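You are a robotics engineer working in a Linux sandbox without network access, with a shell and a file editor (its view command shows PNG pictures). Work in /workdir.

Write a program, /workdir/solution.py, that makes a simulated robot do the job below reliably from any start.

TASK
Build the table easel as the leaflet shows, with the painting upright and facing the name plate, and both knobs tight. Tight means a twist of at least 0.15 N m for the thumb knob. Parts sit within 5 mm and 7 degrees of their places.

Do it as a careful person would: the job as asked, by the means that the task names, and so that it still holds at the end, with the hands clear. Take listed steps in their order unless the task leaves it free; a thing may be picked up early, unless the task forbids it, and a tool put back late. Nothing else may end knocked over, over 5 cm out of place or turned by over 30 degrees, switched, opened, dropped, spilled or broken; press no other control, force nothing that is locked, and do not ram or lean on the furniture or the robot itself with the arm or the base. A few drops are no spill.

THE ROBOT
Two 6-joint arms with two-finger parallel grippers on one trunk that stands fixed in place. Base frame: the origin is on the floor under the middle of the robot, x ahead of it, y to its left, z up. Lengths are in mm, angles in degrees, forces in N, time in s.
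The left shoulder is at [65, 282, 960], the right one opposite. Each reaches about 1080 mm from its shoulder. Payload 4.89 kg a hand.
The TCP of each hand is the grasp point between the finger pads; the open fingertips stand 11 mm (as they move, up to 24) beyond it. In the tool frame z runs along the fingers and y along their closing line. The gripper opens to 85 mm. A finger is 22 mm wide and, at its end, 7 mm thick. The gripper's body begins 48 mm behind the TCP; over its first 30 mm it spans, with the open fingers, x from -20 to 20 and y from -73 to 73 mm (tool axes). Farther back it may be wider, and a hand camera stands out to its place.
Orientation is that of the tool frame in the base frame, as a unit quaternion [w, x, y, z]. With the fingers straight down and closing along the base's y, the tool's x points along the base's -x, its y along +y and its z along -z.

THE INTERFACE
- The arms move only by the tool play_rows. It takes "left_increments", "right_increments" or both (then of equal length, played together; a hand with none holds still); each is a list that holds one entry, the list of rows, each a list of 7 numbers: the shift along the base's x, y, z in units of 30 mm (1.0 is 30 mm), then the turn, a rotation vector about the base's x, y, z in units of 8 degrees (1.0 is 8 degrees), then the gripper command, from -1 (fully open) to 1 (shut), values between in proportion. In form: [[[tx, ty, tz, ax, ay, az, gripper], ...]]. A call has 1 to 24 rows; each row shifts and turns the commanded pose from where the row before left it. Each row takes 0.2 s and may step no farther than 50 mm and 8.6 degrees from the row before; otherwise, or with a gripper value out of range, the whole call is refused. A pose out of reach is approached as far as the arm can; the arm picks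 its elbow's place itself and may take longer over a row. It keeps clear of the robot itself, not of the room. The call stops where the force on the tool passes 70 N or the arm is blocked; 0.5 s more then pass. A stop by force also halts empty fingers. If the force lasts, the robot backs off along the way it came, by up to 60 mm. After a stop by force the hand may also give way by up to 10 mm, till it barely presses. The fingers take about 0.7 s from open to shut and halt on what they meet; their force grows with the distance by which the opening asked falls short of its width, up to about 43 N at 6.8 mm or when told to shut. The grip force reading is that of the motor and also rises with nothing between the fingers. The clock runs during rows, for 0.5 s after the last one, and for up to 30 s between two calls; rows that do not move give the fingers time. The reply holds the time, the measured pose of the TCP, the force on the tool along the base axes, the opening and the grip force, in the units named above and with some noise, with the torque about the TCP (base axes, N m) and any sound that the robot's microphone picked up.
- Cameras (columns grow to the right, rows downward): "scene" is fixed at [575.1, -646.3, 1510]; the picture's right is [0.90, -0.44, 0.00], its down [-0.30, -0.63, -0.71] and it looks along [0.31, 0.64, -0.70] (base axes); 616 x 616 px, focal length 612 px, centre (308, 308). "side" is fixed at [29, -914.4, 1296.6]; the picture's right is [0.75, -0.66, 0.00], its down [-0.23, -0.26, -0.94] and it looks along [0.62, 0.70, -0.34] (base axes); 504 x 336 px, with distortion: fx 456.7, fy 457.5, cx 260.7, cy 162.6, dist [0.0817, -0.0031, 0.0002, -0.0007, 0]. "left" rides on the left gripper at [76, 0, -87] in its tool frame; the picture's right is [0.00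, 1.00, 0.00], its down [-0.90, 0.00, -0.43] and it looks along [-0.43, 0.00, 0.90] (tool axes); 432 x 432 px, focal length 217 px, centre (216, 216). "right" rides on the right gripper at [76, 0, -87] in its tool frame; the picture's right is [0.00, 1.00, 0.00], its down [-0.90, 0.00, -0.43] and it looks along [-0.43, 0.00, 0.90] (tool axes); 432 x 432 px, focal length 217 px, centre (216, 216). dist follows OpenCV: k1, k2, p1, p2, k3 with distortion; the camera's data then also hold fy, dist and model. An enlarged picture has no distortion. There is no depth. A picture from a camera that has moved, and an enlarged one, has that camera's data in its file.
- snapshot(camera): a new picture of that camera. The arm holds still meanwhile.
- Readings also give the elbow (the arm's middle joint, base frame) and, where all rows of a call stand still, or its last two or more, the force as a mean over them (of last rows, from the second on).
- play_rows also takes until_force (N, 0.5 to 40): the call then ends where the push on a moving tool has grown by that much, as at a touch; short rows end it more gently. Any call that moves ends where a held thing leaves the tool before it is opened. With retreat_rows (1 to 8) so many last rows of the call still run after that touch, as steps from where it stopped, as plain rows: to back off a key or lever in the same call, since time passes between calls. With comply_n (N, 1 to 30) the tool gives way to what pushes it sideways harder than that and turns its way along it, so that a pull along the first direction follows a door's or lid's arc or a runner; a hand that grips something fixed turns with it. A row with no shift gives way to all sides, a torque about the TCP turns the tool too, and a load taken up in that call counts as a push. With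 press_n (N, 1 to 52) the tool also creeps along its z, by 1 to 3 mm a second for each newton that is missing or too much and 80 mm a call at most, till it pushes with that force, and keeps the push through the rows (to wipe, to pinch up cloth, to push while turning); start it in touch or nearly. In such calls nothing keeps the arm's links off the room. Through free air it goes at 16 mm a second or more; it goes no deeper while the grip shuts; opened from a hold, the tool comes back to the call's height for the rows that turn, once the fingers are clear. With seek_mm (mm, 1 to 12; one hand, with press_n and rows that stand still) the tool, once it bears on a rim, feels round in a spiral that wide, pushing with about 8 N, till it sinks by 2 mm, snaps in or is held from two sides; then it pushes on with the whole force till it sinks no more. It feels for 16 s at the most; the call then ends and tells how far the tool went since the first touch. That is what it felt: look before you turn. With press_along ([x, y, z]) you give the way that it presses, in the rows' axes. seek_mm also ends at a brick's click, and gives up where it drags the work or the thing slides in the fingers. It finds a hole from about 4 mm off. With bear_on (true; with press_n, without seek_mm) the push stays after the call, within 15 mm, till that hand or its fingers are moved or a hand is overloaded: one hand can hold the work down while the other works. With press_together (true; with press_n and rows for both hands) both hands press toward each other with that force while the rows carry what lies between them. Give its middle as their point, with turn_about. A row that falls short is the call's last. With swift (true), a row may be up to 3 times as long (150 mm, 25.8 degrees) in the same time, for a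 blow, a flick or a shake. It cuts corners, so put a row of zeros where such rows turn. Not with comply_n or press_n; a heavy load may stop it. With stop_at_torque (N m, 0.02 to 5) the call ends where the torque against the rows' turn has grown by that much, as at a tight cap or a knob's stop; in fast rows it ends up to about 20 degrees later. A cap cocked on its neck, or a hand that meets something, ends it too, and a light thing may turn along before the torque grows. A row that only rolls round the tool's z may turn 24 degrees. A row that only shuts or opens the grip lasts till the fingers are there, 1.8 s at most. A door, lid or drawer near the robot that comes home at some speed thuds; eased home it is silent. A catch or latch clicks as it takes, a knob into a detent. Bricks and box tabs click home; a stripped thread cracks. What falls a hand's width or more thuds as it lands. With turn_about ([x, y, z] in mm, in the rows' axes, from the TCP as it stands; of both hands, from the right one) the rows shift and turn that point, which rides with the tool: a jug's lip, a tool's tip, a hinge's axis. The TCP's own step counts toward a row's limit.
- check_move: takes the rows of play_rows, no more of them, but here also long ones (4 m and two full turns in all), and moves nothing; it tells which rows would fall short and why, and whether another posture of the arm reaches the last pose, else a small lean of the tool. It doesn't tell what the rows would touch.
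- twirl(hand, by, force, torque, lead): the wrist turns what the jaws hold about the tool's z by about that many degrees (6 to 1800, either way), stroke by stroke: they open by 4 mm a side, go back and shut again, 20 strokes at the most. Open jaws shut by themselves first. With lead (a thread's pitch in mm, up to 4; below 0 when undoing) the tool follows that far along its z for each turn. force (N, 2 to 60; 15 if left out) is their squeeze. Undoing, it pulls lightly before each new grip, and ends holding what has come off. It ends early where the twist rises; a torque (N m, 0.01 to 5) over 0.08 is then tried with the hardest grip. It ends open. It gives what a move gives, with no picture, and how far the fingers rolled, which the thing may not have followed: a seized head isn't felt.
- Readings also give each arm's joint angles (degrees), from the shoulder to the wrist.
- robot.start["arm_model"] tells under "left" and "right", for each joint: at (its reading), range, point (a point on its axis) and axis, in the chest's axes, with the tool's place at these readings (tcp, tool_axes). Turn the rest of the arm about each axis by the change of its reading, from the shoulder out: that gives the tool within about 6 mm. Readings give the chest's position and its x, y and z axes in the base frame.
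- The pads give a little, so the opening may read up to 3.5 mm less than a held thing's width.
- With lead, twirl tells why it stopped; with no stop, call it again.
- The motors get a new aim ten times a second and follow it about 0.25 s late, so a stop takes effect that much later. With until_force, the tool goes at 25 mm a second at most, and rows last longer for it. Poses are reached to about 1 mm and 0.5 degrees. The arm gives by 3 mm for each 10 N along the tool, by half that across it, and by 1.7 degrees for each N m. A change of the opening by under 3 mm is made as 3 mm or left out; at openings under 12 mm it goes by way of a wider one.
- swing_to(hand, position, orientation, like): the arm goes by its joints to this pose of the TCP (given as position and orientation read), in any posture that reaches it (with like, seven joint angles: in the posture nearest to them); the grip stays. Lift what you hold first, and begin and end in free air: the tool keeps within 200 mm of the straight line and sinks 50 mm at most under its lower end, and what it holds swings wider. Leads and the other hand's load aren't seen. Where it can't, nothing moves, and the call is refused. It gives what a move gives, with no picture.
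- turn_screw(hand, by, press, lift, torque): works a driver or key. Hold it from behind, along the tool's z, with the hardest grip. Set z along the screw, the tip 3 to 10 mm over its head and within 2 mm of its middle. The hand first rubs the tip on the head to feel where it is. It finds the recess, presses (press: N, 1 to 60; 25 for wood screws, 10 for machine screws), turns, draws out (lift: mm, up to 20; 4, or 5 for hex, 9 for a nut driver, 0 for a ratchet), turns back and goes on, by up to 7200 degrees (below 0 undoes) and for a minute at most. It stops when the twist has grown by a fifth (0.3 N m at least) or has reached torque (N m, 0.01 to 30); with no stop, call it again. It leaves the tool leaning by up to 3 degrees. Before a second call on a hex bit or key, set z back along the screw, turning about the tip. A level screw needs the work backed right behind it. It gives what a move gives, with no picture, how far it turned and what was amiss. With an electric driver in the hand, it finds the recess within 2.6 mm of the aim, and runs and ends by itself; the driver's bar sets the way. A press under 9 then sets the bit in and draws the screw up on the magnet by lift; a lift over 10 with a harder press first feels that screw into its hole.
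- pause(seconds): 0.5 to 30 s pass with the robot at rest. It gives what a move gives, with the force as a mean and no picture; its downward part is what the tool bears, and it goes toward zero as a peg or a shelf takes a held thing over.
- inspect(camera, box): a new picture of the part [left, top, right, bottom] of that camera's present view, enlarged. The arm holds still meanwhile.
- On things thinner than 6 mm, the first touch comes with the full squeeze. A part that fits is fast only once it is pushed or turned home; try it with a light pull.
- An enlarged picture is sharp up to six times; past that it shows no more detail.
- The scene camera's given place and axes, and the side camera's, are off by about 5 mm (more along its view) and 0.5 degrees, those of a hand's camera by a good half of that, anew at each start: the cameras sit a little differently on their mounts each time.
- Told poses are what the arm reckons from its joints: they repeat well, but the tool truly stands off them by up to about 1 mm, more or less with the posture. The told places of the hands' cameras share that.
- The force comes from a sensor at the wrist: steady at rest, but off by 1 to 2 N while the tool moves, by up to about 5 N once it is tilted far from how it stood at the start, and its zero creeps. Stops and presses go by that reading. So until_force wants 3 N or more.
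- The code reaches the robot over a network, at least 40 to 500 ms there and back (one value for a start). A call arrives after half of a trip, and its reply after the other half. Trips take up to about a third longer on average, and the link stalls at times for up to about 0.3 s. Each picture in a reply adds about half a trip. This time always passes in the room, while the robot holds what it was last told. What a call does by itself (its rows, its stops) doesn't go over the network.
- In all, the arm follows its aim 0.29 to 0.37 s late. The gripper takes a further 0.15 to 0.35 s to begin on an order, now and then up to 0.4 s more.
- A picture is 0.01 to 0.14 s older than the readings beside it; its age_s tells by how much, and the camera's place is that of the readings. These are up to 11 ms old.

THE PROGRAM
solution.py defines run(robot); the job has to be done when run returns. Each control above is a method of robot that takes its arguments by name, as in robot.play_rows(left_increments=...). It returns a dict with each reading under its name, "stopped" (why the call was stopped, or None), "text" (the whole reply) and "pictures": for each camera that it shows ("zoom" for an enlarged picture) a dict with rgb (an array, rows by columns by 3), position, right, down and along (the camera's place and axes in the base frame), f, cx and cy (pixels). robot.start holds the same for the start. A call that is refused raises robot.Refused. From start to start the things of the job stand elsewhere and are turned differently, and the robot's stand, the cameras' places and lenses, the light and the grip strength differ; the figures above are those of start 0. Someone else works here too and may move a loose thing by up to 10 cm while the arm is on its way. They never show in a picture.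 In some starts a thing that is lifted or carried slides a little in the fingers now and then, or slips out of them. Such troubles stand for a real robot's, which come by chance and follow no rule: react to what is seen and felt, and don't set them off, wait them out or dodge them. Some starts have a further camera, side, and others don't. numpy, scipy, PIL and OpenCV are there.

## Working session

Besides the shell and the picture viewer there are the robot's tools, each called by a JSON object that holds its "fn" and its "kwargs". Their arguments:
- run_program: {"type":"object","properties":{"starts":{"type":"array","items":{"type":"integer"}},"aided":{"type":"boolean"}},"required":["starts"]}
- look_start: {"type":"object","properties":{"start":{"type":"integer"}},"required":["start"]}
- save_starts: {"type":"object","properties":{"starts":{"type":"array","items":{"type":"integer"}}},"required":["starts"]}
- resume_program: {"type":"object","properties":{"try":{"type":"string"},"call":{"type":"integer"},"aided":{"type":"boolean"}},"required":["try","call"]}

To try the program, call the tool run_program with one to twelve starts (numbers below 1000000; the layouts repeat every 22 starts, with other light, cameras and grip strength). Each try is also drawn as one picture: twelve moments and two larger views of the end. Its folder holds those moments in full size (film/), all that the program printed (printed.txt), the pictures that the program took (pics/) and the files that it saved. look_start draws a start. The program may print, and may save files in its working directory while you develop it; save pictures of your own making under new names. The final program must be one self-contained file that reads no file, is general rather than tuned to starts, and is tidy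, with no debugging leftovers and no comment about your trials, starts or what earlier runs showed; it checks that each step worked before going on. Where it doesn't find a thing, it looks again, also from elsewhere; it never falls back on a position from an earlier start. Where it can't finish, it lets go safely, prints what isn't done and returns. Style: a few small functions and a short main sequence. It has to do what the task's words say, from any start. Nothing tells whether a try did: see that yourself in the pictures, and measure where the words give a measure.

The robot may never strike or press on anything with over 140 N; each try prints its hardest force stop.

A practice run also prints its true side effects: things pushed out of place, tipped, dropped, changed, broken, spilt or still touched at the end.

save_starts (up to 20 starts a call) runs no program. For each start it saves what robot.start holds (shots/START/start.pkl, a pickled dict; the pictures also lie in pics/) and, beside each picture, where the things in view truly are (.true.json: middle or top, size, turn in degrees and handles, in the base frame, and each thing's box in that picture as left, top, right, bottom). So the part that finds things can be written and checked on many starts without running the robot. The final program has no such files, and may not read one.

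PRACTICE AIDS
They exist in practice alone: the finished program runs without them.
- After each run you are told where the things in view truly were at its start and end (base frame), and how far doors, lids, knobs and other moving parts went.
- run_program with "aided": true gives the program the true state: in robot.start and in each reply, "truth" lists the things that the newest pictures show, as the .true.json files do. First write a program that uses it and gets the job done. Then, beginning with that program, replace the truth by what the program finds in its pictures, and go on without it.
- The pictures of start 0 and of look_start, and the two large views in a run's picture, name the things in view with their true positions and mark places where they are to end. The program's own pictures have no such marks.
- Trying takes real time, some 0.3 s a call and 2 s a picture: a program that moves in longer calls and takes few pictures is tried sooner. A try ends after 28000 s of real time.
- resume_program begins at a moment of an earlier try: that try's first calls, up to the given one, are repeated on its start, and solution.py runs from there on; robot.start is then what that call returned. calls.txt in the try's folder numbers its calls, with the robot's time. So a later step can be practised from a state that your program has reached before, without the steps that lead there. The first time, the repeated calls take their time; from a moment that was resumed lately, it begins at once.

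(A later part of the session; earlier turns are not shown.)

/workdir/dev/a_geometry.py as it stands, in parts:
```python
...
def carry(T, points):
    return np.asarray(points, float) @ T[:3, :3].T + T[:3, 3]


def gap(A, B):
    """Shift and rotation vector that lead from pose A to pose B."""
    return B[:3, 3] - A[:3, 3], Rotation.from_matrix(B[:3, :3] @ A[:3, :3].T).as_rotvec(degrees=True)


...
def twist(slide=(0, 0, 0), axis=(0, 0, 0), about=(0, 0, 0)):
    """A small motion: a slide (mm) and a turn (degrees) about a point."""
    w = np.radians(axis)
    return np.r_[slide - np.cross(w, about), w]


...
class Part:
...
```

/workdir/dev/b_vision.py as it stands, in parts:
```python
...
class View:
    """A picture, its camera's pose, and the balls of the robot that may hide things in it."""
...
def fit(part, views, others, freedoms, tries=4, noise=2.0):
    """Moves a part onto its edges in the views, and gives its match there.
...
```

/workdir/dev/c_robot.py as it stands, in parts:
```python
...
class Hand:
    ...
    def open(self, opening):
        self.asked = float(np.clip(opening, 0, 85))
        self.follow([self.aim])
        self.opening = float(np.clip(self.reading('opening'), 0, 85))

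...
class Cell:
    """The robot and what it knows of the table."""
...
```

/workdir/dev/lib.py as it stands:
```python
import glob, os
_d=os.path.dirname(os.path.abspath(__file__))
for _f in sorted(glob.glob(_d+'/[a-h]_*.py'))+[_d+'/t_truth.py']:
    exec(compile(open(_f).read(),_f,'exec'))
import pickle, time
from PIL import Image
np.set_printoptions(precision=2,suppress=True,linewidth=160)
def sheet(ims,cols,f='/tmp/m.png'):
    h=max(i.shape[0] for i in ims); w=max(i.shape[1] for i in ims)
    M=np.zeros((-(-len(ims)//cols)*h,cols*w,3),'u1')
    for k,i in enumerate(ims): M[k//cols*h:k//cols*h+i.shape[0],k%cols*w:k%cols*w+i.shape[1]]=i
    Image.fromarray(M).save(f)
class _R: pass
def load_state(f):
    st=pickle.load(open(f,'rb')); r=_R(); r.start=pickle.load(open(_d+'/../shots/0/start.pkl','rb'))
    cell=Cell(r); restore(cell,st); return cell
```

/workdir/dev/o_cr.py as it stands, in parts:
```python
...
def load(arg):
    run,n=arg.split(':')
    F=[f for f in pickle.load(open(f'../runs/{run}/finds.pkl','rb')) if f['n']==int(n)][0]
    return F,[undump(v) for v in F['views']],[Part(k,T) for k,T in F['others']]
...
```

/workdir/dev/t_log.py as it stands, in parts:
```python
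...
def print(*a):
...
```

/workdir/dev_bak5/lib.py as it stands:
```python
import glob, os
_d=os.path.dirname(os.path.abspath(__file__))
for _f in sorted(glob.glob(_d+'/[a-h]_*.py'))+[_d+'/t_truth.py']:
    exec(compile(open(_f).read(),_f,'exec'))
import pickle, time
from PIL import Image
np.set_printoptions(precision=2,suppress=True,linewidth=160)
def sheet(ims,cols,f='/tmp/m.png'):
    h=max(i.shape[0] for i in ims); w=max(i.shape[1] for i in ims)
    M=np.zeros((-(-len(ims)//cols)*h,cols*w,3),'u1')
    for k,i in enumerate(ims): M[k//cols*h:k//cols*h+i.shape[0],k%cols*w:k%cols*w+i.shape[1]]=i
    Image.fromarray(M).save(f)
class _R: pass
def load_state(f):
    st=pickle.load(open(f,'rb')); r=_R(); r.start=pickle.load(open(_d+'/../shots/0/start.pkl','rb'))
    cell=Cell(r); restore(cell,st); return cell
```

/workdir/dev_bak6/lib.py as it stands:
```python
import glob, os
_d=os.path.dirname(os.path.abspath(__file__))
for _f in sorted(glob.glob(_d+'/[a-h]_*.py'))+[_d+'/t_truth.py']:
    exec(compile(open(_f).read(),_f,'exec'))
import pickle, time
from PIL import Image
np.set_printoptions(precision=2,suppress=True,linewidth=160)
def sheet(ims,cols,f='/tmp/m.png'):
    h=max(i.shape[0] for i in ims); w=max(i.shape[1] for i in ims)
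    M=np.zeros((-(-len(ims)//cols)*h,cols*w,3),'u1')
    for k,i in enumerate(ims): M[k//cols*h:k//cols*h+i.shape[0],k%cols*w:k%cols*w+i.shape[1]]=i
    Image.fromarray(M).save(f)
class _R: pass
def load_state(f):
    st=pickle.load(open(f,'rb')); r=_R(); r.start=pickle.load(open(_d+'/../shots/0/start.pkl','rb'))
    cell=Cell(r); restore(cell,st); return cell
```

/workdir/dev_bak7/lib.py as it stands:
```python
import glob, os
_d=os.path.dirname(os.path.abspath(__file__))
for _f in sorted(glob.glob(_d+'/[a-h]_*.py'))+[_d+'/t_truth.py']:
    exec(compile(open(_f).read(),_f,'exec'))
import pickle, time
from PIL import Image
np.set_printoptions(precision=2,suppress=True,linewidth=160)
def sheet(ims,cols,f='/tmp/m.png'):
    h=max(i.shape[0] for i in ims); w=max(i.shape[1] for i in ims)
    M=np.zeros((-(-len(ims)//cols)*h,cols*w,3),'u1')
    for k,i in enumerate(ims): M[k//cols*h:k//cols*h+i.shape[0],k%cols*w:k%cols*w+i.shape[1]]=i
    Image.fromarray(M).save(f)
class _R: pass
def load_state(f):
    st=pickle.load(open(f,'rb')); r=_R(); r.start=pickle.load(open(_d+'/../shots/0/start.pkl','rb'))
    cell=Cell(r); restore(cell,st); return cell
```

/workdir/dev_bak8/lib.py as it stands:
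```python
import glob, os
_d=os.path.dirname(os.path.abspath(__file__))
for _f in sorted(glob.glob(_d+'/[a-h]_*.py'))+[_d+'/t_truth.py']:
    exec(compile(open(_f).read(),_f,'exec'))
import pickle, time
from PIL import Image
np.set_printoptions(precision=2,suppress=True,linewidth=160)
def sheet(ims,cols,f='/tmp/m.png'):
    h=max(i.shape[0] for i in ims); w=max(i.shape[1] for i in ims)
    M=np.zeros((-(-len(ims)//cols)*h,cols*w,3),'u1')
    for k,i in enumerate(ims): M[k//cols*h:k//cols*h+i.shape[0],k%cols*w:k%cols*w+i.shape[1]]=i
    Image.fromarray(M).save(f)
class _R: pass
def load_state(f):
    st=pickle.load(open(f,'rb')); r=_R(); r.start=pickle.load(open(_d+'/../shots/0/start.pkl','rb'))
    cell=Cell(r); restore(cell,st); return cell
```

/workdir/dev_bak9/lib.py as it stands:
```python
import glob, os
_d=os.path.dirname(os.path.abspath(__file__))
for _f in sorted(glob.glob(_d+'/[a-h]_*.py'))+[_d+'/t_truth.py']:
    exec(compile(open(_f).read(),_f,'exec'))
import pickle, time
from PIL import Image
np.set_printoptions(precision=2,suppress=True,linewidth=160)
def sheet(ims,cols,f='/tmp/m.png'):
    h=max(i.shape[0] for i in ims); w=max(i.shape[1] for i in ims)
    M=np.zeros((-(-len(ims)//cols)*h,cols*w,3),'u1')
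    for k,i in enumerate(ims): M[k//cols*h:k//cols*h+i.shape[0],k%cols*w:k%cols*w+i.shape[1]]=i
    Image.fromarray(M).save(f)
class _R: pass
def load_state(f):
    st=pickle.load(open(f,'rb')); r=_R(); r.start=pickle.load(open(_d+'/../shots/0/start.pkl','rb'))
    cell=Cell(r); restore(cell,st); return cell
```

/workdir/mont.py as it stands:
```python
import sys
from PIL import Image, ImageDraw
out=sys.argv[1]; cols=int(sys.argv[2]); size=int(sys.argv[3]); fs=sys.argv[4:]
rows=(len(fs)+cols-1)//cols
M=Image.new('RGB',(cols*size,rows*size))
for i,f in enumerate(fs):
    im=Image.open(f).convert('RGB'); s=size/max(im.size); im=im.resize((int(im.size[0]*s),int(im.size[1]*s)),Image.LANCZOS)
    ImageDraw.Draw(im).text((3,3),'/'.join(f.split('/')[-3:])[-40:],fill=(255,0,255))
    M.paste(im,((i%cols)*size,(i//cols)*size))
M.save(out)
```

View /tmp/m.png

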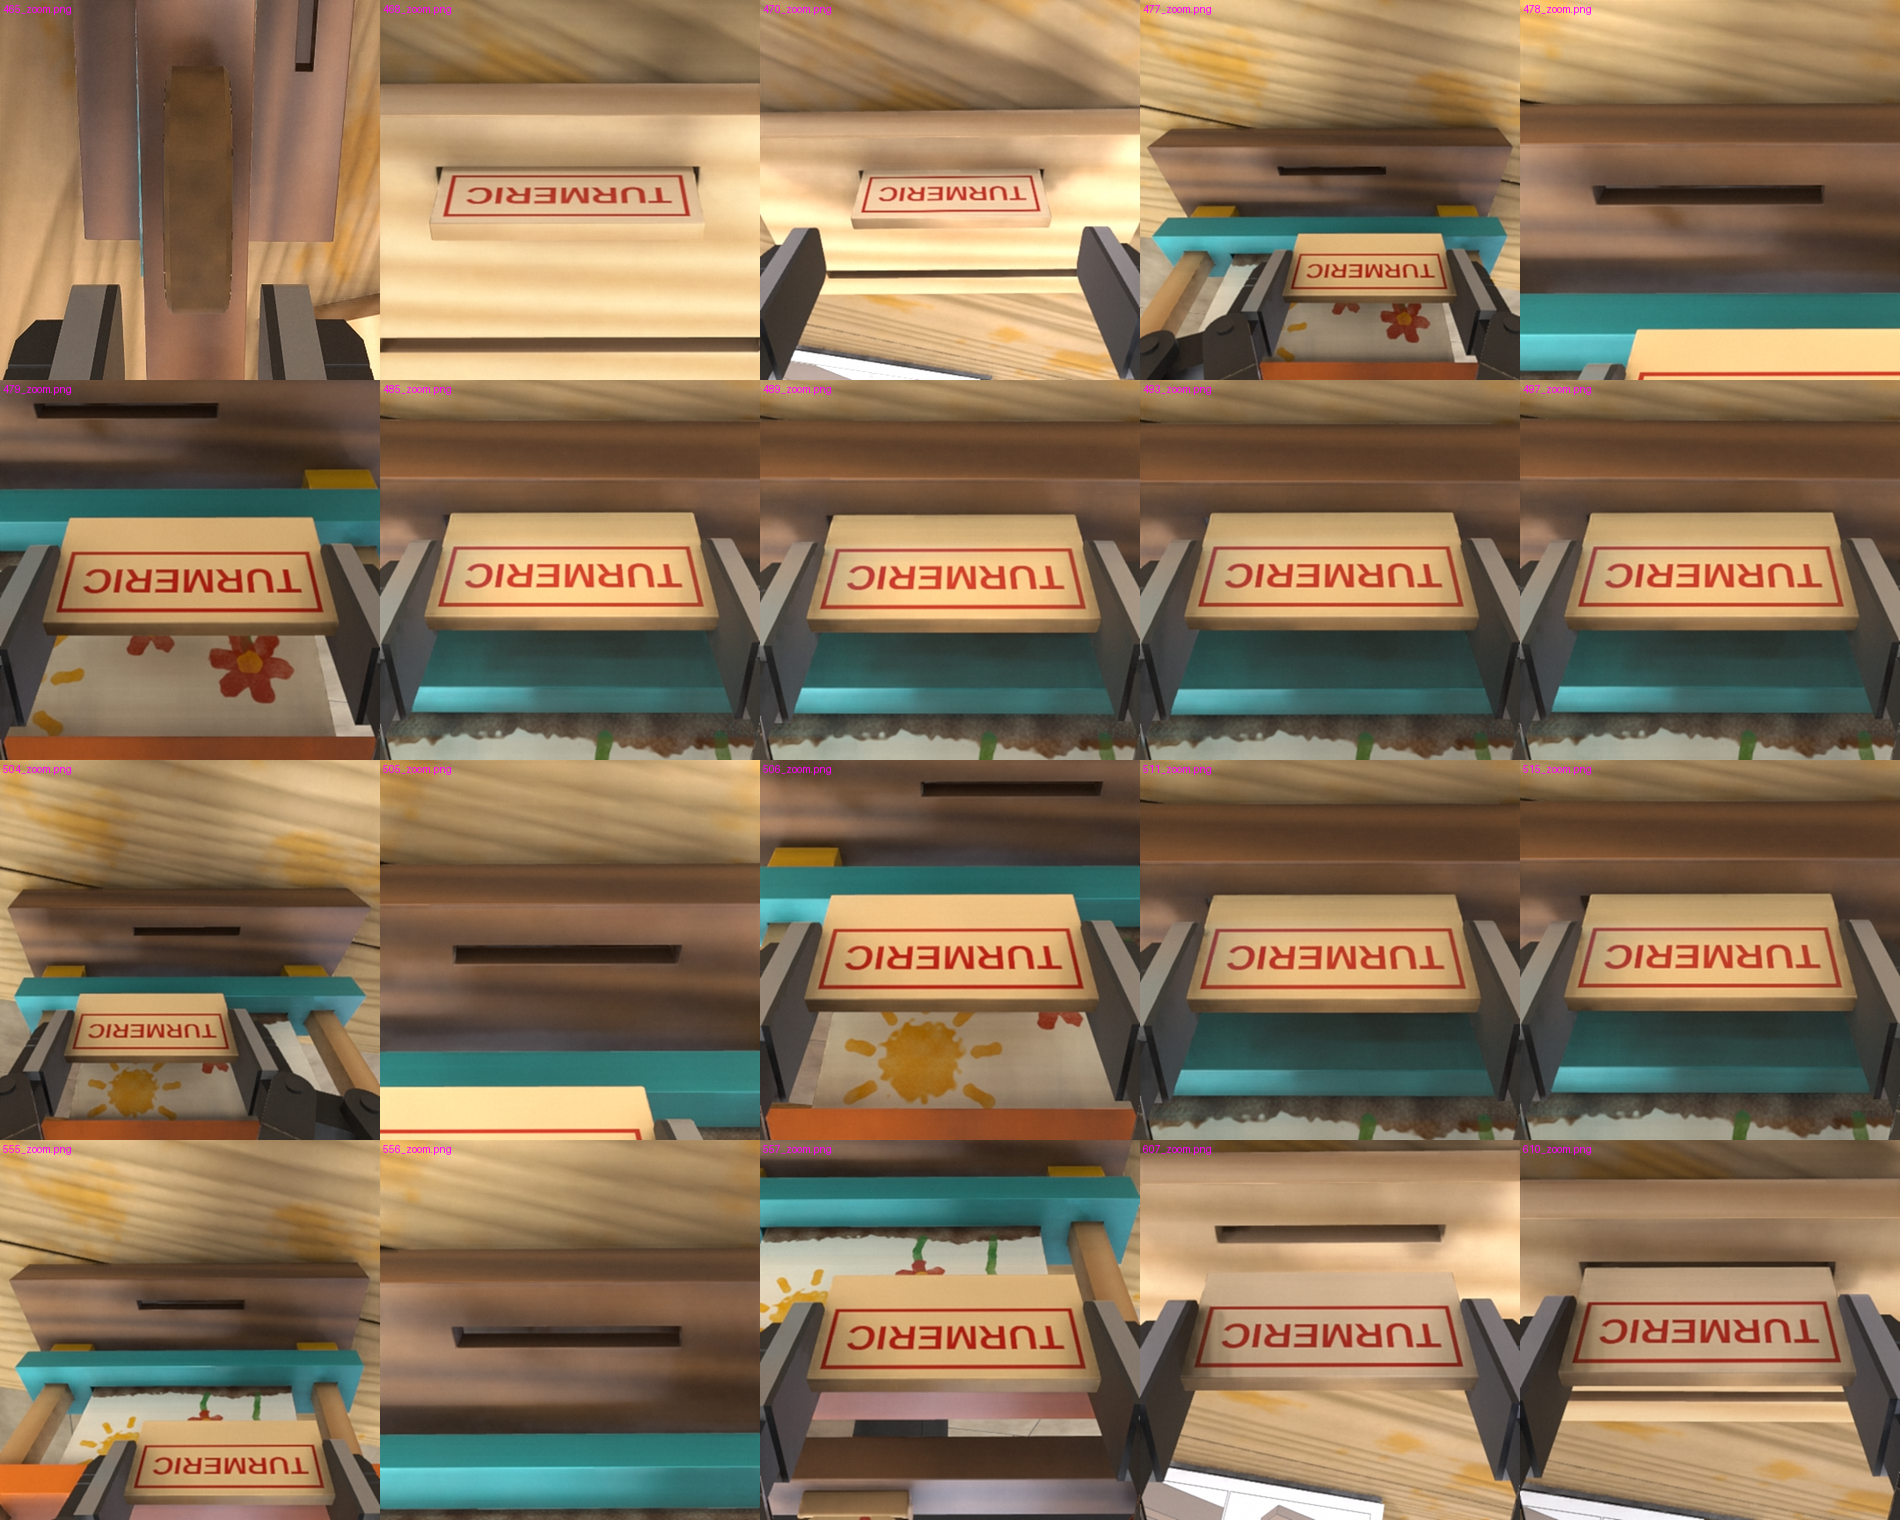

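```bash
cd /workdir/runs/034_start158/pics; python /workdir/mont.py /tmp/m.png 6 320 613_zoom.png 616_zoom.png 640_zoom.png 643_zoom.png 645_zoom.png 647_zoom.png 649_zoom.png 652_zoom.png 654_zoom.png 657_zoom.png 659_zoom.png 661_zoom.png 663_zoom.png 665_zoom.png 667_zoom.png 670_zoom.png 672_zoom.png 674_zoom.png 676_zoom.png 683_zoom.png 692_zoom.png 694_zoom.png 700_zoom.png 702_zoom.png 707_zoom.png 711_zoom.png 813_zoom.png 817_zoom.png 821_zoom.png 825_zoom.png
```

```text
(no output)
```

View /tmp/m.png

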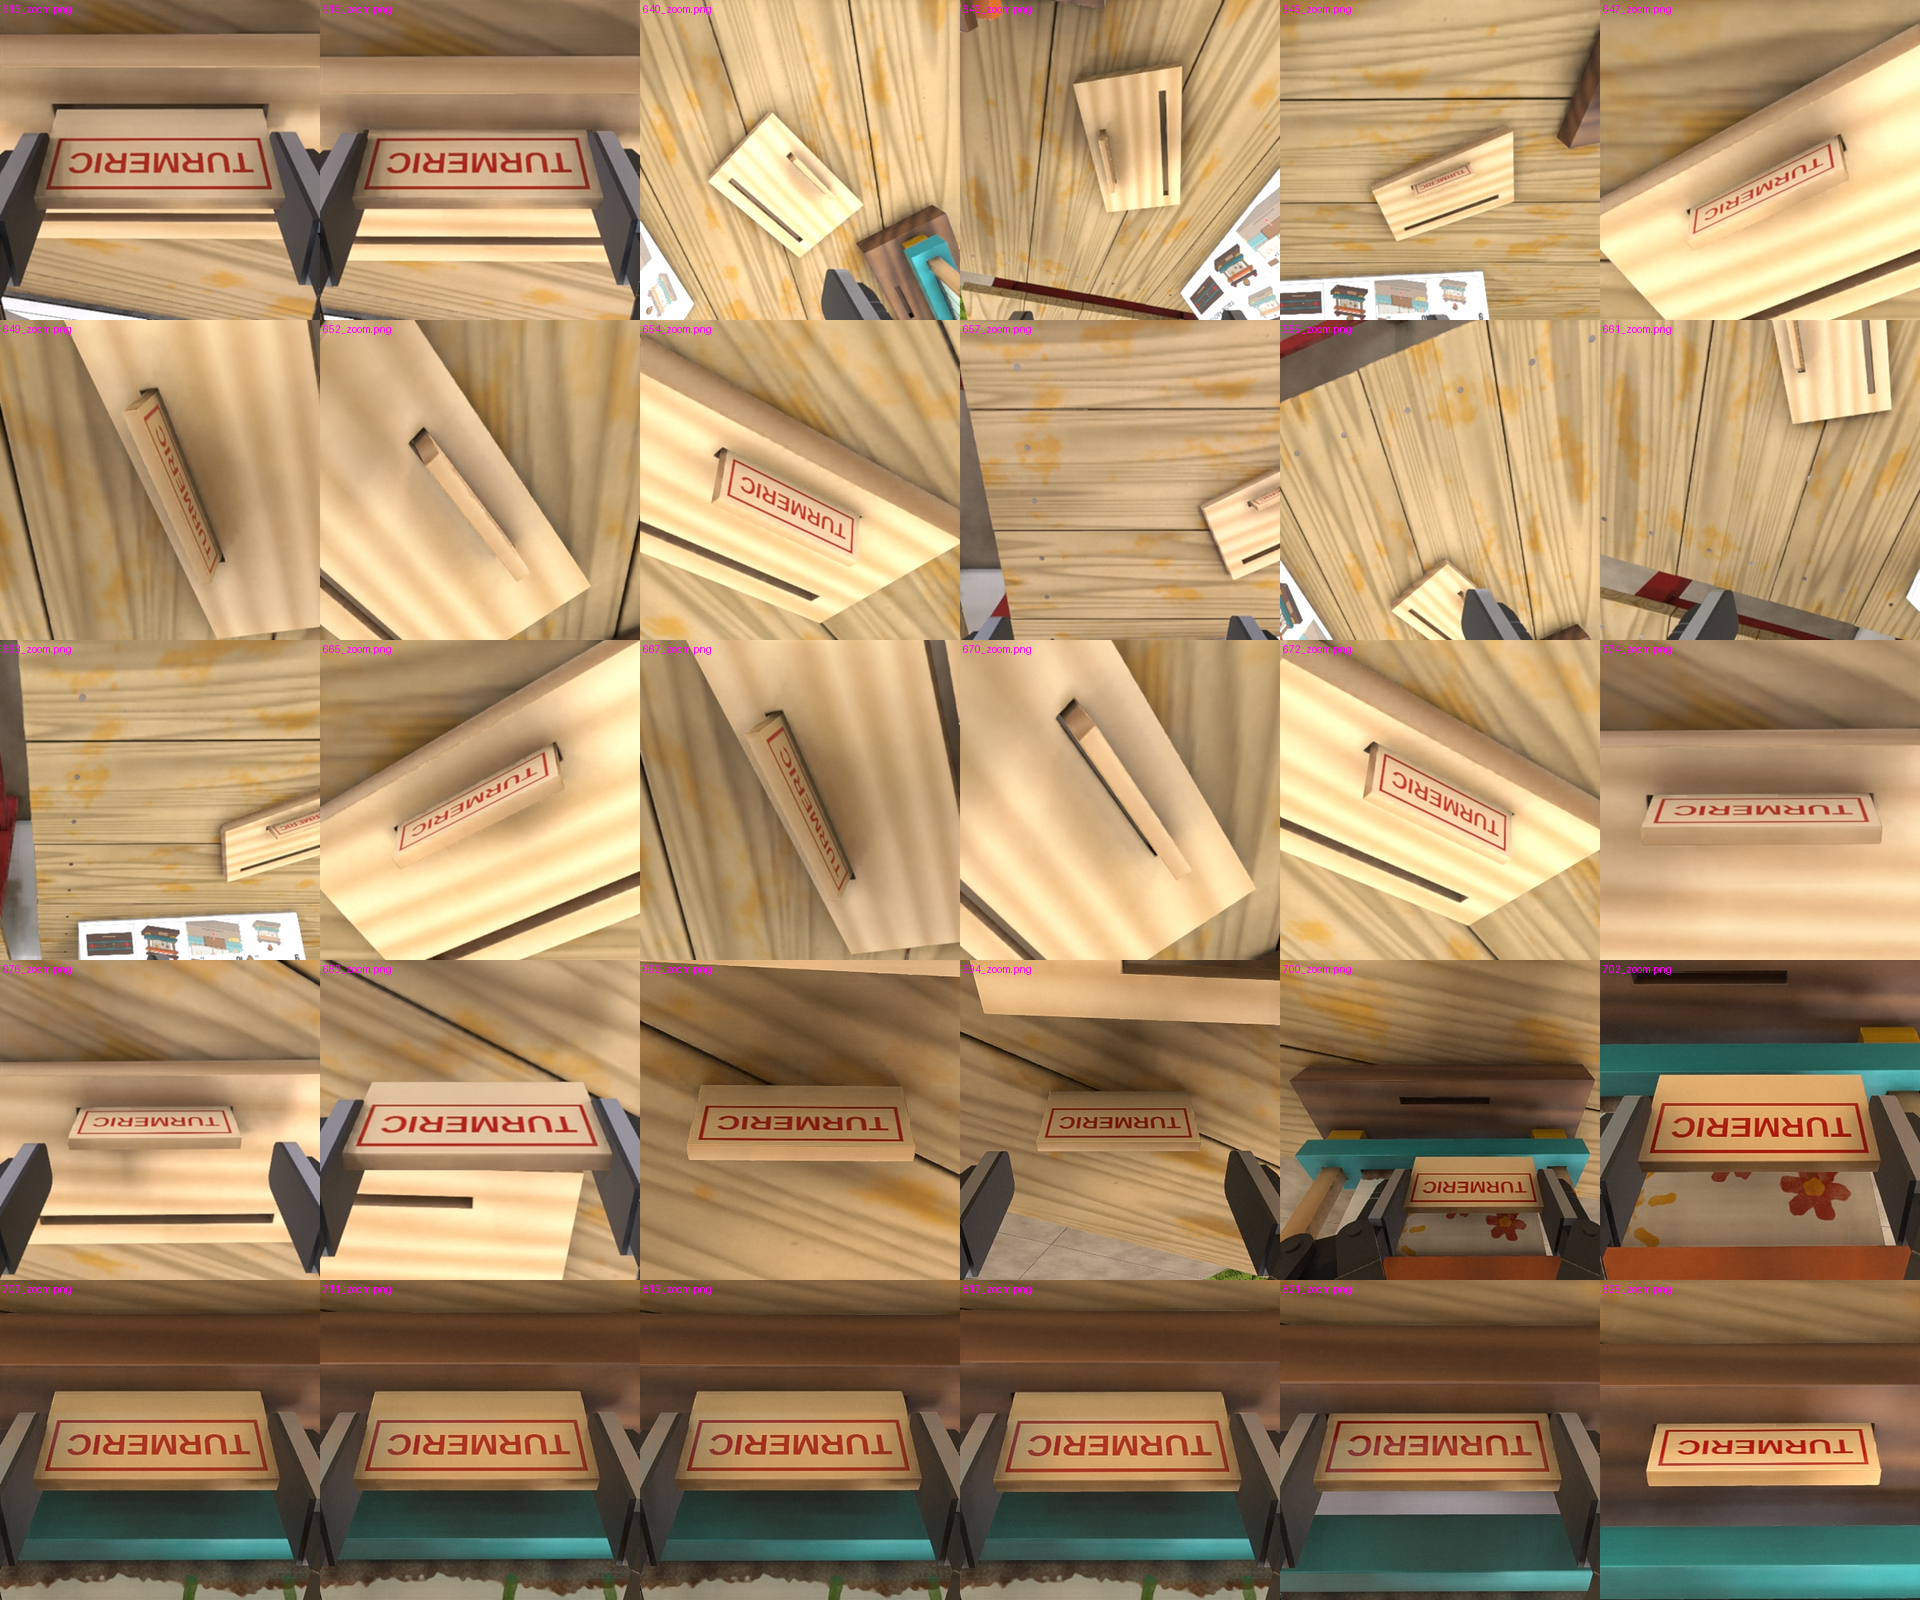

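```bash
cd /workdir/runs/034_start150; cat printed.txt; awk '{printf "%s%s ", $1, ($4=="inspect"?"i":($4=="twirl"?"T":""))} END{print ""}' calls.txt | fold -w 200 | head -12; grep -n twirl calls.txt; ls pics | grep png | sort -n | sed 's/_zoom.png//' | tr '\n' ' ' | fold -w 220
```

```text
Trying again: the knob did not screw on.
Trying again: the knob 2 did not stay where it was put.
Trying again: the knob is not where it was.
Trying again: the knob is not where it was.
Trying again: the knob is not where it was.
Trying again: the knob is not where it was.
Not done: knob 2, crest, plate (the same step went wrong six times).
1 2 3i 4 5i 6 7i 8 9 10i 11 12i 13 14i 15 16 17i 18 19i 20 21 22 23 24 25 26 27i 28 29i 30 31i 32 33 34 35 36 37 38 39i 40 41i 42 43i 44 45 46 47 48 49i 50i 51i 52 53 54 55 56i 57 58 59 60i 61 62i 63 
64i 65 66 67 68 69 70i 71i 72i 73 74 75 76 77i 78 79 80 81i 82 83i 84 85i 86 87 88 89 90 91i 92i 93 94 95 96 97 98i 99 100 101 102i 103 104 105i 106 107i 108 109 110 111 112 113i 114i 115 116 117 118 
119 120i 121 122 123 124 125i 126 127i 128 129i 130 131 132 133 134 135 136i 137 138i 139i 140 141 142 143 144 145i 146 147 148 149 150i 151 152i 153 154i 155 156 157 158 159 160i 161i 162i 163 164 16
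5 166 167i 168 169 170 171i 172 173 174 175i 176 177 178i 179 180i 181 182 183 184 185 186 187 188i 189 190i 191 192i 193 194 195 196 197 198i 199 200i 201i 202 203 204 205 206i 207 208 209 210i 211 2
12 213i 214 215i 216 217 218 219 220 221i 222 223i 224i 225 226 227 228 229i 230 231 232 233i 234 235i 236 237i 238 239 240 241 242 243i 244i 245i 246i 247 248 249 250 251 252 253 254T 255T 256T 257 2
58 259 260i 261 262i 263 264i 265 266 267 268 269 270i 271i 272i 273i 274 275 276 277 278 279 280 281 282 283 284 285 286 287 288 289 290T 291 292 293 294 295 296i 297 298i 299 300i 301 302 303i 304 3
05i 306 307i 308 309 310i 311 312i 313 314i 315 316i 317 318i 319 320 321i 322 323i 324 325i 326 327 328i 329 330 331 332 333i 334 335 336i 337 338i 339 340i 341 342 343i 344 345i 346 347i 348 349 350
i 351 352 353i 354 355 356i 357 358 359i 360 361 362 363 364 365i 366 367i 368 369i 370 371 372i 373 374i 375 376i 377 378 379i 380 381 382i 383 384 385i 386 387i 388 389i 390 391 392i 393 394i 395 39
6 397i 398 399i 400 401 402 403 404i 405 406 407i 408 409i 410 411i 412 413 414i 415 416i 417 418i 419 420 421i 422 423 424 425i 426 427 428i 429 430 431i 432 433 434i 435 436 437 438 439i 440 441 442
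i 443 444i 445 446i 447 448 449i 450 451i 452 453i 454 455 456i 457 458 459i 460 461 462i 463 464 465i 466 467 468i 469 470i 471 472 473 474 475 476i 477 478i 479 480i 481 482 483i 484 485i 486 487i 4
88 489 490i 491 492i 493 494 495i 496 497 498i 499 500i 501 502 503i 504 505i 506 507 508i 509 510 511i 512 513 514 515 516i 517 518 519i 520 521i 522 523i 524 525 526i 527 528i 529 530i 531 532 533i 
534 535 536i 537 538 539i 540 541 542i 543 544 545 546i 547 548i 549 550 551 552 553 554i 555 556i 557 558i 559 560 561i 562 563 564i 565 566i 567 568 569i 570 571i 572 573 574i 575 576 577i 578 579i 
254:254 492.0 s twirl
255:255 556.4 s twirl
256:256 594.1 s twirl
290:290 657.1 s twirl
000_left.png 000_right.png 000_scene.png 000_side.png 004 006 008 012 015 017 021 024 034 037 039 049 052 054 062 063 064 070 074 077 079 086 087 088 094 099 101 103 111 112 119 124 128 130 137 138 145 150 153 155 163 16
5 166 173 178 181 183 189 190 191 197 201 205 209 211 220 222 224 230 233 234 239 243 247 249 255 258 259 264 268 270 272 279 280 281 282 299 301 303 309 310 311 312 337 339 341 344 346 348 352 354 356 358 360 364 366 36
8 371 376 380 382 384 387 389 391 394 398 401 404 410 412 415 418 420 422 425 428 431 434 436 439 441 444 446 452 455 457 459 462 464 466 469 474 477 480 483 488 491 493 495 499 501 503 506 509 512 515 519 521 527 529 53
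1 534 536 538 541 543 547 550 552 555 557 560 563 568 572 574 576 579 581 583 586 589 592 595 600 602 608 610 612 615 618 620 623 625 628 632 634 637 639 641 644 649 652 654 656 659 662 664 667 670 673 676 680 682 688 69
1 693 696 698 700 703 705 708 711 713 716 718 721 725 730 733 735 737 740 742 744 747 750 753 756 759 765 768 770 772 776 778 780 783 786 789 792 795 801 804 806 808 811 813 815 818 821 824 827 830 832 838 840 843 846 84
8 850 853 855 859 862 864 867 869 871 
```

```bash
cd /workdir/runs/034_start150/pics; sed -n 272,296p ../calls.txt | tr '\n' ';'; f() { for n in "$@"; do printf "%03d_zoom.png " $n; done; }; python /workdir/mont.py /tmp/m.png 6 320 $(f 301 303 309 310 311 312 337 339 341 344 346 348 352 354 356 358 360 364 366 368 371 376 380 382 384 387 389 391 394 398)
```

```text
272 614.9 s inspect;273 615.1 s inspect;274 616.8 s play_rows;275 617.9 s play_rows;276 619.2 s play_rows;277 621.1 s play_rows;278 622.4 s play_rows;279 623.8 s play_rows;280 625.2 s play_rows;281 626.3 s play_rows;282 627.6 s play_rows;283 629.0 s play_rows;284 630.2 s play_rows;285 631.5 s play_rows;286 633.0 s play_rows;287 634.1 s play_rows;288 635.5 s play_rows;289 637.0 s play_rows;290 657.1 s twirl;291 662.6 s play_rows;292 664.4 s play_rows;293 665.3 s play_rows;294 666.8 s play_rows;295 669.6 s play_rows;296 669.7 s inspect;
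```

View /tmp/m.png

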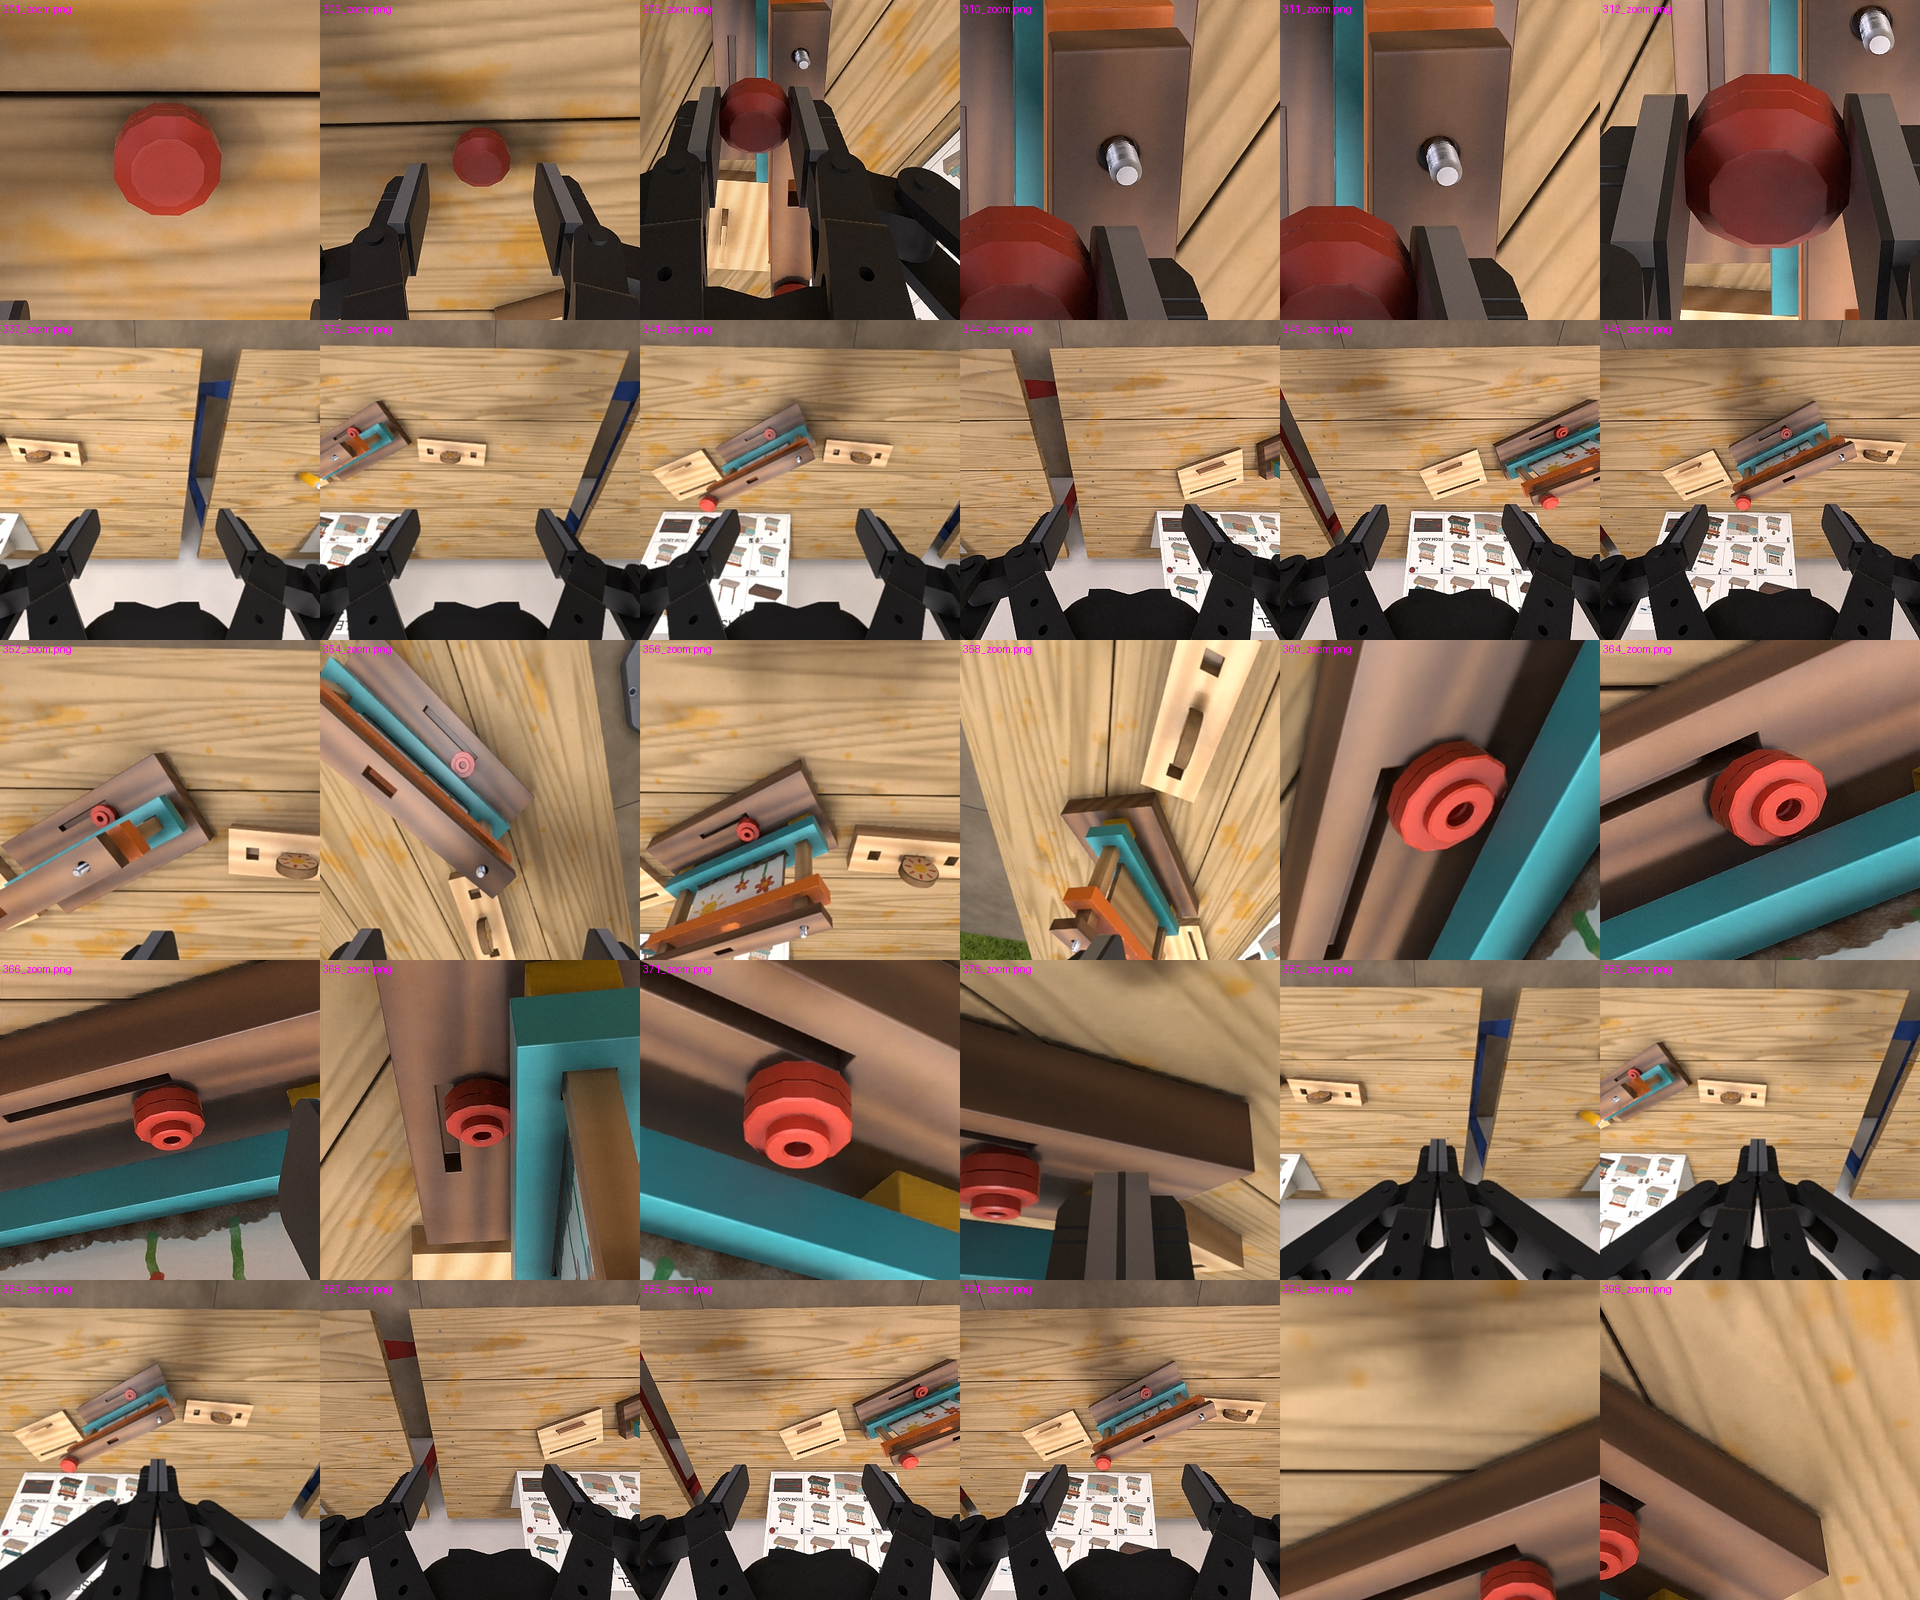

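```bash
cd /workdir/runs; python - <<'E'
import glob,re,collections
seqs=[]
for f in sorted(glob.glob('0[23]*_start*/log.txt')):
    L=open(f).read().splitlines()
    cur=None
    for l in L:
        if l.startswith('  pick'):
            cur=[] if 'pick knob' in l else None
        elif cur is not None and 'peck above seat' in l:
            cur.append(float(l.split()[-1]))
        elif cur is not None and l.startswith('   twirl'):
            if cur: seqs.append((f,cur,l[:100]))
            cur=None
print(len(seqs))
import numpy as np
print(np.sort([round(c[-1]-c[0],1) for f,c,l in seqs]))
print(collections.Counter(len(c)-1 for f,c,l in seqs))
for f,c,l in seqs:
    if len(c)>2 or 'None' not in l: print(f,c[0],np.round(np.array(c[1:])-c[0],1),l)
E
```

```text
39
[4.5 4.6 5.1 5.2 5.4 5.6 5.6 5.7 5.7 5.7 5.7 5.7 5.7 5.7 5.7 5.7 5.8 5.8
 5.8 5.8 5.8 5.8 5.8 5.9 5.9 5.9 5.9 5.9 5.9 5.9 5.9 5.9 5.9 6.  6.  6.
 6.  6.7 6.8]
Counter({1: 31, 7: 3, 3: 3, 2: 2})
020_start26/log.txt 0.5 [ 7.7  7.6  7.6  7.7  7.7 -0.2  5.8]    twirl 980.0 6 None 906.5 [751.5, 31.5, 957.6]
020_start38/log.txt 0.6 [7.7 7.  4.5]    twirl 1140.0 7 None 793.2 [752.6, 62.6, 957.1]
020_start47/log.txt 0.5 [8.  8.  5.7]    twirl 1140.0 7 None 772.4 [705.8, 99.6, 957.3]
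020_start6/log.txt 0.6 [7.7 7.6 7.7 7.5 7.6 0.  5.7]    twirl 1120.0 7 None 839.5 [715.7, 69.2, 957.3]
026_start114/log.txt 0.9 [6.7]    twirl 230.0 2 the grip shut on nothing 1064.7 [693.7, -23.5, 956.9]
026_start115/log.txt 1.0 [ 7.7  7.5  7.7  7.6  7.7 -0.2  5.6]    twirl 960.0 6 None 1202.1 [726.2, 81.3, 952.4]
026_start116/log.txt 0.9 [7.9 7.6 5.9]    twirl 1120.0 7 None 1161.5 [720.8, 67.6, 955.8]
028_start132/log.txt 1.0 [7.6 5.7]    twirl 970.0 6 None 1400.0 [769.3, 25.8, 955.8]
028_start134/log.txt 0.8 [7.9 5.9]    twirl 960.0 6 None 832.2 [782.6, -1.3, 956.2]
```

```bash
cd /workdir/dev; cat o_lens.py | head -40; cat ../runs/034_start158/pics/004_zoom.json; echo; cat ../runs/034_start158/pics/000_left.json; ls ../runs/034_start158/pics | head -30 | tr '\n' ' '
```

```text
from lib import *
import sys
G,cams,mounts=pickle.load(open('/tmp/fing.pkl','rb'))
for run,s in (('014_start1',1),('014_start2',2)):
    F=pickle.load(open(f'../runs/{run}/fits.pkl','rb')); st=pickle.load(open(f'../runs/{run}/state_site.pkl','rb'))
    old=[h['lens'] for h in st['hands']]
    for mode in ('old',0,.15,.3):
        errs={0:[],1:[]}
        for f in F:
            if f['kind'] in('plate','crest','knob') or f['caller']=='check_hold' or not f['truth']: continue
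            V=[undump(v) for v in f['views']]; L=inv(V[0].tool)@V[0].eye; k=int(norm(L-old[1])<norm(L-old[0]))
            if mode!='old':
                for v in V: v.eye=v.tool@turn(mode*Y,(0,0,-20))@cams[2*s+k]
            t=f['truth']; p=Part(f['kind'],f['after'].copy()); p.T[2,3]=t['foot_top_z'][0]; O=[Part(*o) for o in f['others']]
            q=fit(p,V,O,lying(p,3,2,1.5)); e=p.middle()-t['centre']; R=V[0].tool[:3,:3]
            a=np.cross(R[:,1],-Z); a/=norm(a)
            errs[k].append(np.r_[e,e@a,e@R[:,1],q])
        for k in (0,1): print(run,mode,k,len(errs[k]),'mean',np.mean(errs[k],0),'std',np.std(errs[k],0))
{"position": [646.7, 500.3, 1159.2], "right": [0.0008, 1.0, -0.0017], "down": [0.8605, 0.0002, 0.5096], "along": [0.5096, -0.0018, -0.8605], "f": 216.8, "cx": 216.0, "cy": 216.0, "age_s": 0.045}
{"position": [290.1, 644.8, 1180.9], "right": [0.005, 1.0, -0.0011], "down": [0.9032, -0.004, 0.4293], "along": [0.4293, -0.0031, -0.9032], "f": 216.8, "cx": 216.0, "cy": 216.0, "age_s": 0.045}000_left.json 000_left.png 000_right.json 000_right.png 000_scene.json 000_scene.png 000_side.json 000_side.png 004_zoom.json 004_zoom.png 006_zoom.json 006_zoom.png 008_zoom.json 008_zoom.png 012_zoom.json 012_zoom.png 015_zoom.json 015_zoom.png 017_zoom.json 017_zoom.png 021_zoom.json 021_zoom.png 024_zoom.json 024_zoom.png 032_zoom.json 032_zoom.png 041_zoom.json 041_zoom.png 043_zoom.json 043_zoom.png 
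```

```bash
cd /workdir/dev; cat > o_lens2.py <<'E'
from lib import *
import sys, json
def pic(f):
    d=json.load(open(f[:-4]+'.json')); d['rgb']=np.array(Image.open(f).convert('RGB')); return d
def lens_q(picture, mount):
    view, fingers = View(picture, mount, np.zeros((0, 4))), Part('fingers', np.eye(4))
    fit(fingers, [view], [], [twist(mm) for mm in (7 * X, 5 * Y, 9 * Z)])
    freedoms = [twist(2 * e) for e in (X, Y, Z)] + [twist(axis=0.25 * e, about=mount[:3, 3]) for e in (X, Y, Z)]
    q = fit(fingers, [view], [], freedoms, noise=0.5)
    return inv(fingers.T) @ mount, q
if __name__=='__main__':
  st=pickle.load(open('../shots/0/start.pkl','rb')); r=_R=type('R',(),{})(); r.start=st; c=Cell(r); mount=c.hands[0].mount
  for run in sys.argv[1:]:
    fs=sorted(glob.glob(f'../runs/{run}/pics/*.png'))
    z=[f for f in fs if 'zoom' in f][:6]
    for hand,group in (('left',[f for f in fs if '000_left' in f]+z[:3]),('right',[f for f in fs if '000_right' in f]+z[3:])):
        for f in group:
            L,q=lens_q(pic(f),mount); d,w=gap(mount,L)
            print(run,hand,f.split('/')[-1][:9],'q %.2f'%q,d,w, 'tip', carry(L@inv(mount),(0,0,15))-(0,0,15), 'far',carry(L@inv(mount),(-10,0,80))-(-10,0,80))
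E
python o_lens2.py 034_start158 034_start154 034_start150 034_start152
```

```text
034_start158 left 000_left. q 1.00 [ 3.5   1.78 -2.74] [-0.08 -0.1   0.05] tip [ 3.32  1.86 -2.88] far [ 3.2   1.95 -2.89]
034_start158 left 004_zoom. q 1.00 [ 3.55  1.82 -2.68] [-0.1  -0.14  0.07] tip [ 3.3   1.89 -2.86] far [ 3.14  1.99 -2.89]
034_start158 left 006_zoom. q 1.00 [ 3.5   1.79 -2.75] [-0.11 -0.07  0.06] tip [ 3.37  1.91 -2.85] far [ 3.29  2.03 -2.86]
034_start158 left 008_zoom. q 0.99 [ 3.53  1.78 -2.7 ] [-0.12 -0.13  0.05] tip [ 3.31  1.93 -2.86] far [ 3.17  2.06 -2.89]
034_start158 right 000_right q 0.99 [2.97 0.69 0.65] [-0.03 -0.04  0.32] tip [2.9  0.32 0.6 ] far [2.85 0.3  0.59]
034_start158 right 012_zoom. q 1.00 [3.   0.76 0.73] [ 0.02 -0.09  0.34] tip [2.84 0.28 0.61] far [2.74 0.2  0.59]
034_start158 right 015_zoom. q 0.99 [3.02 0.74 0.74] [ 0.01 -0.11  0.33] tip [2.83 0.27 0.6 ] far [2.7  0.2  0.58]
034_start158 right 017_zoom. q 1.00 [3.04 0.73 0.77] [-0.02 -0.12  0.34] tip [2.83 0.31 0.61] far [2.7  0.26 0.59]
034_start154 left 000_left. q 1.00 [ 0.78 -0.1  -3.97] [-0.07 -0.34  0.1 ] tip [ 0.18 -0.12 -4.42] far [-0.2  -0.06 -4.48]
034_start154 left 003_zoom. q 1.00 [ 0.89 -0.09 -3.84] [-0.07 -0.45  0.1 ] tip [ 0.1  -0.11 -4.44] far [-0.4  -0.05 -4.52]
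034_start154 left 006_zoom. q 1.00 [ 0.79 -0.1  -3.95] [-0.1  -0.33  0.11] tip [ 0.21 -0.07 -4.4 ] far [-0.17  0.02 -4.45]
034_start154 left 008_zoom. q 1.00 [ 0.84 -0.12 -3.92] [-0.1  -0.37  0.1 ] tip [ 0.18 -0.07 -4.42] far [-0.24  0.03 -4.48]
034_start154 right 000_right q 1.00 [ 1.23  2.39 -2.69] [ 0.14 -0.02 -0.19] tip [ 1.19  2.39 -2.72] far [ 1.17  2.27 -2.72]
034_start154 right 012_zoom. q 0.99 [ 1.23  2.43 -2.68] [ 0.15 -0.03 -0.17] tip [ 1.18  2.39 -2.72] far [ 1.15  2.25 -2.72]
034_start154 right 015_zoom. q 1.00 [ 1.25  2.41 -2.66] [ 0.16 -0.04 -0.18] tip [ 1.18  2.37 -2.71] far [ 1.13  2.22 -2.72]
034_start154 right 017_zoom. q 0.99 [ 1.24  2.39 -2.66] [ 0.13 -0.04 -0.18] tip [ 1.16  2.4  -2.72] far [ 1.11  2.29 -2.73]
034_start150 left 000_left. q 0.93 [-0.53  0.5   3.71] [-0.17 -0.1  -0.16] tip [-0.72  1.02  3.58] far [-0.83  1.25  3.56]
034_start150 left 004_zoom. q 0.90 [-0.45  0.48  3.81] [-0.17 -0.2  -0.17] tip [-0.8   1.    3.55] far [-1.02  1.22  3.51]
034_start150 left 006_zoom. q 0.90 [-0.45  0.47  3.8 ] [-0.16 -0.19 -0.19] tip [-0.79  1.01  3.54] far [-1.01  1.23  3.51]
034_start150 left 008_zoom. q 0.91 [-0.49  0.47  3.76] [-0.19 -0.14 -0.18] tip [-0.73  1.04  3.57] far [-0.89  1.28  3.55]
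034_start150 right 000_right q 0.99 [-2.07 -3.01 -0.09] [ 0.39 -0.02  0.54] tip [-2.09 -4.41 -0.12] far [-2.11 -4.94 -0.12]
034_start150 right 012_zoom. q 0.99 [-2.04 -2.92 -0.09] [ 0.38 -0.03  0.59] tip [-2.08 -4.38 -0.13] far [-2.1  -4.92 -0.14]
034_start150 right 015_zoom. q 0.99 [-2.04 -3.02 -0.05] [ 0.39 -0.05  0.54] tip [-2.12 -4.43 -0.12] far [-2.17 -4.97 -0.13]
034_start150 right 017_zoom. q 0.99 [-1.96 -2.96 -0.02] [ 0.39 -0.11  0.57] tip [-2.15 -4.4  -0.17] far [-2.27 -4.94 -0.19]
034_start152 left 000_left. q 1.00 [ 2.94  0.25 -3.64] [ 0.23 -0.15 -0.07] tip [ 2.67 -0.07 -3.85] far [ 2.5  -0.32 -3.87]
034_start152 left 004_zoom. q 1.00 [ 2.93  0.23 -3.63] [ 0.24 -0.15 -0.08] tip [ 2.67 -0.09 -3.84] far [ 2.5  -0.34 -3.86]
034_start152 left 006_zoom. q 1.00 [ 2.95  0.23 -3.63] [ 0.23 -0.16 -0.08] tip [ 2.67 -0.07 -3.84] far [ 2.49 -0.31 -3.87]
034_start152 left 009_zoom. q 1.00 [ 2.98  0.2  -3.62] [ 0.21 -0.17 -0.08] tip [ 2.67 -0.07 -3.85] far [ 2.47 -0.29 -3.88]
034_start152 right 000_right q 0.99 [ 1.37  2.16 -2.78] [ 0.1  -0.22  0.09] tip [ 0.98  1.86 -3.08] far [ 0.73  1.72 -3.11]
034_start152 right 013_zoom. q 0.99 [ 1.48  2.23 -2.65] [ 0.14 -0.32  0.11] tip [ 0.92  1.83 -3.07] far [ 0.56  1.65 -3.13]
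034_start152 right 015_zoom. q 1.00 [ 1.53  2.11 -2.62] [ 0.08 -0.35  0.08] tip [ 0.91  1.85 -3.09] far [ 0.52  1.74 -3.15]
034_start152 right 018_zoom. q 1.00 [ 1.43  2.09 -2.69] [ 0.05 -0.27  0.09] tip [ 0.94  1.89 -3.06] far [ 0.63  1.81 -3.11]
```

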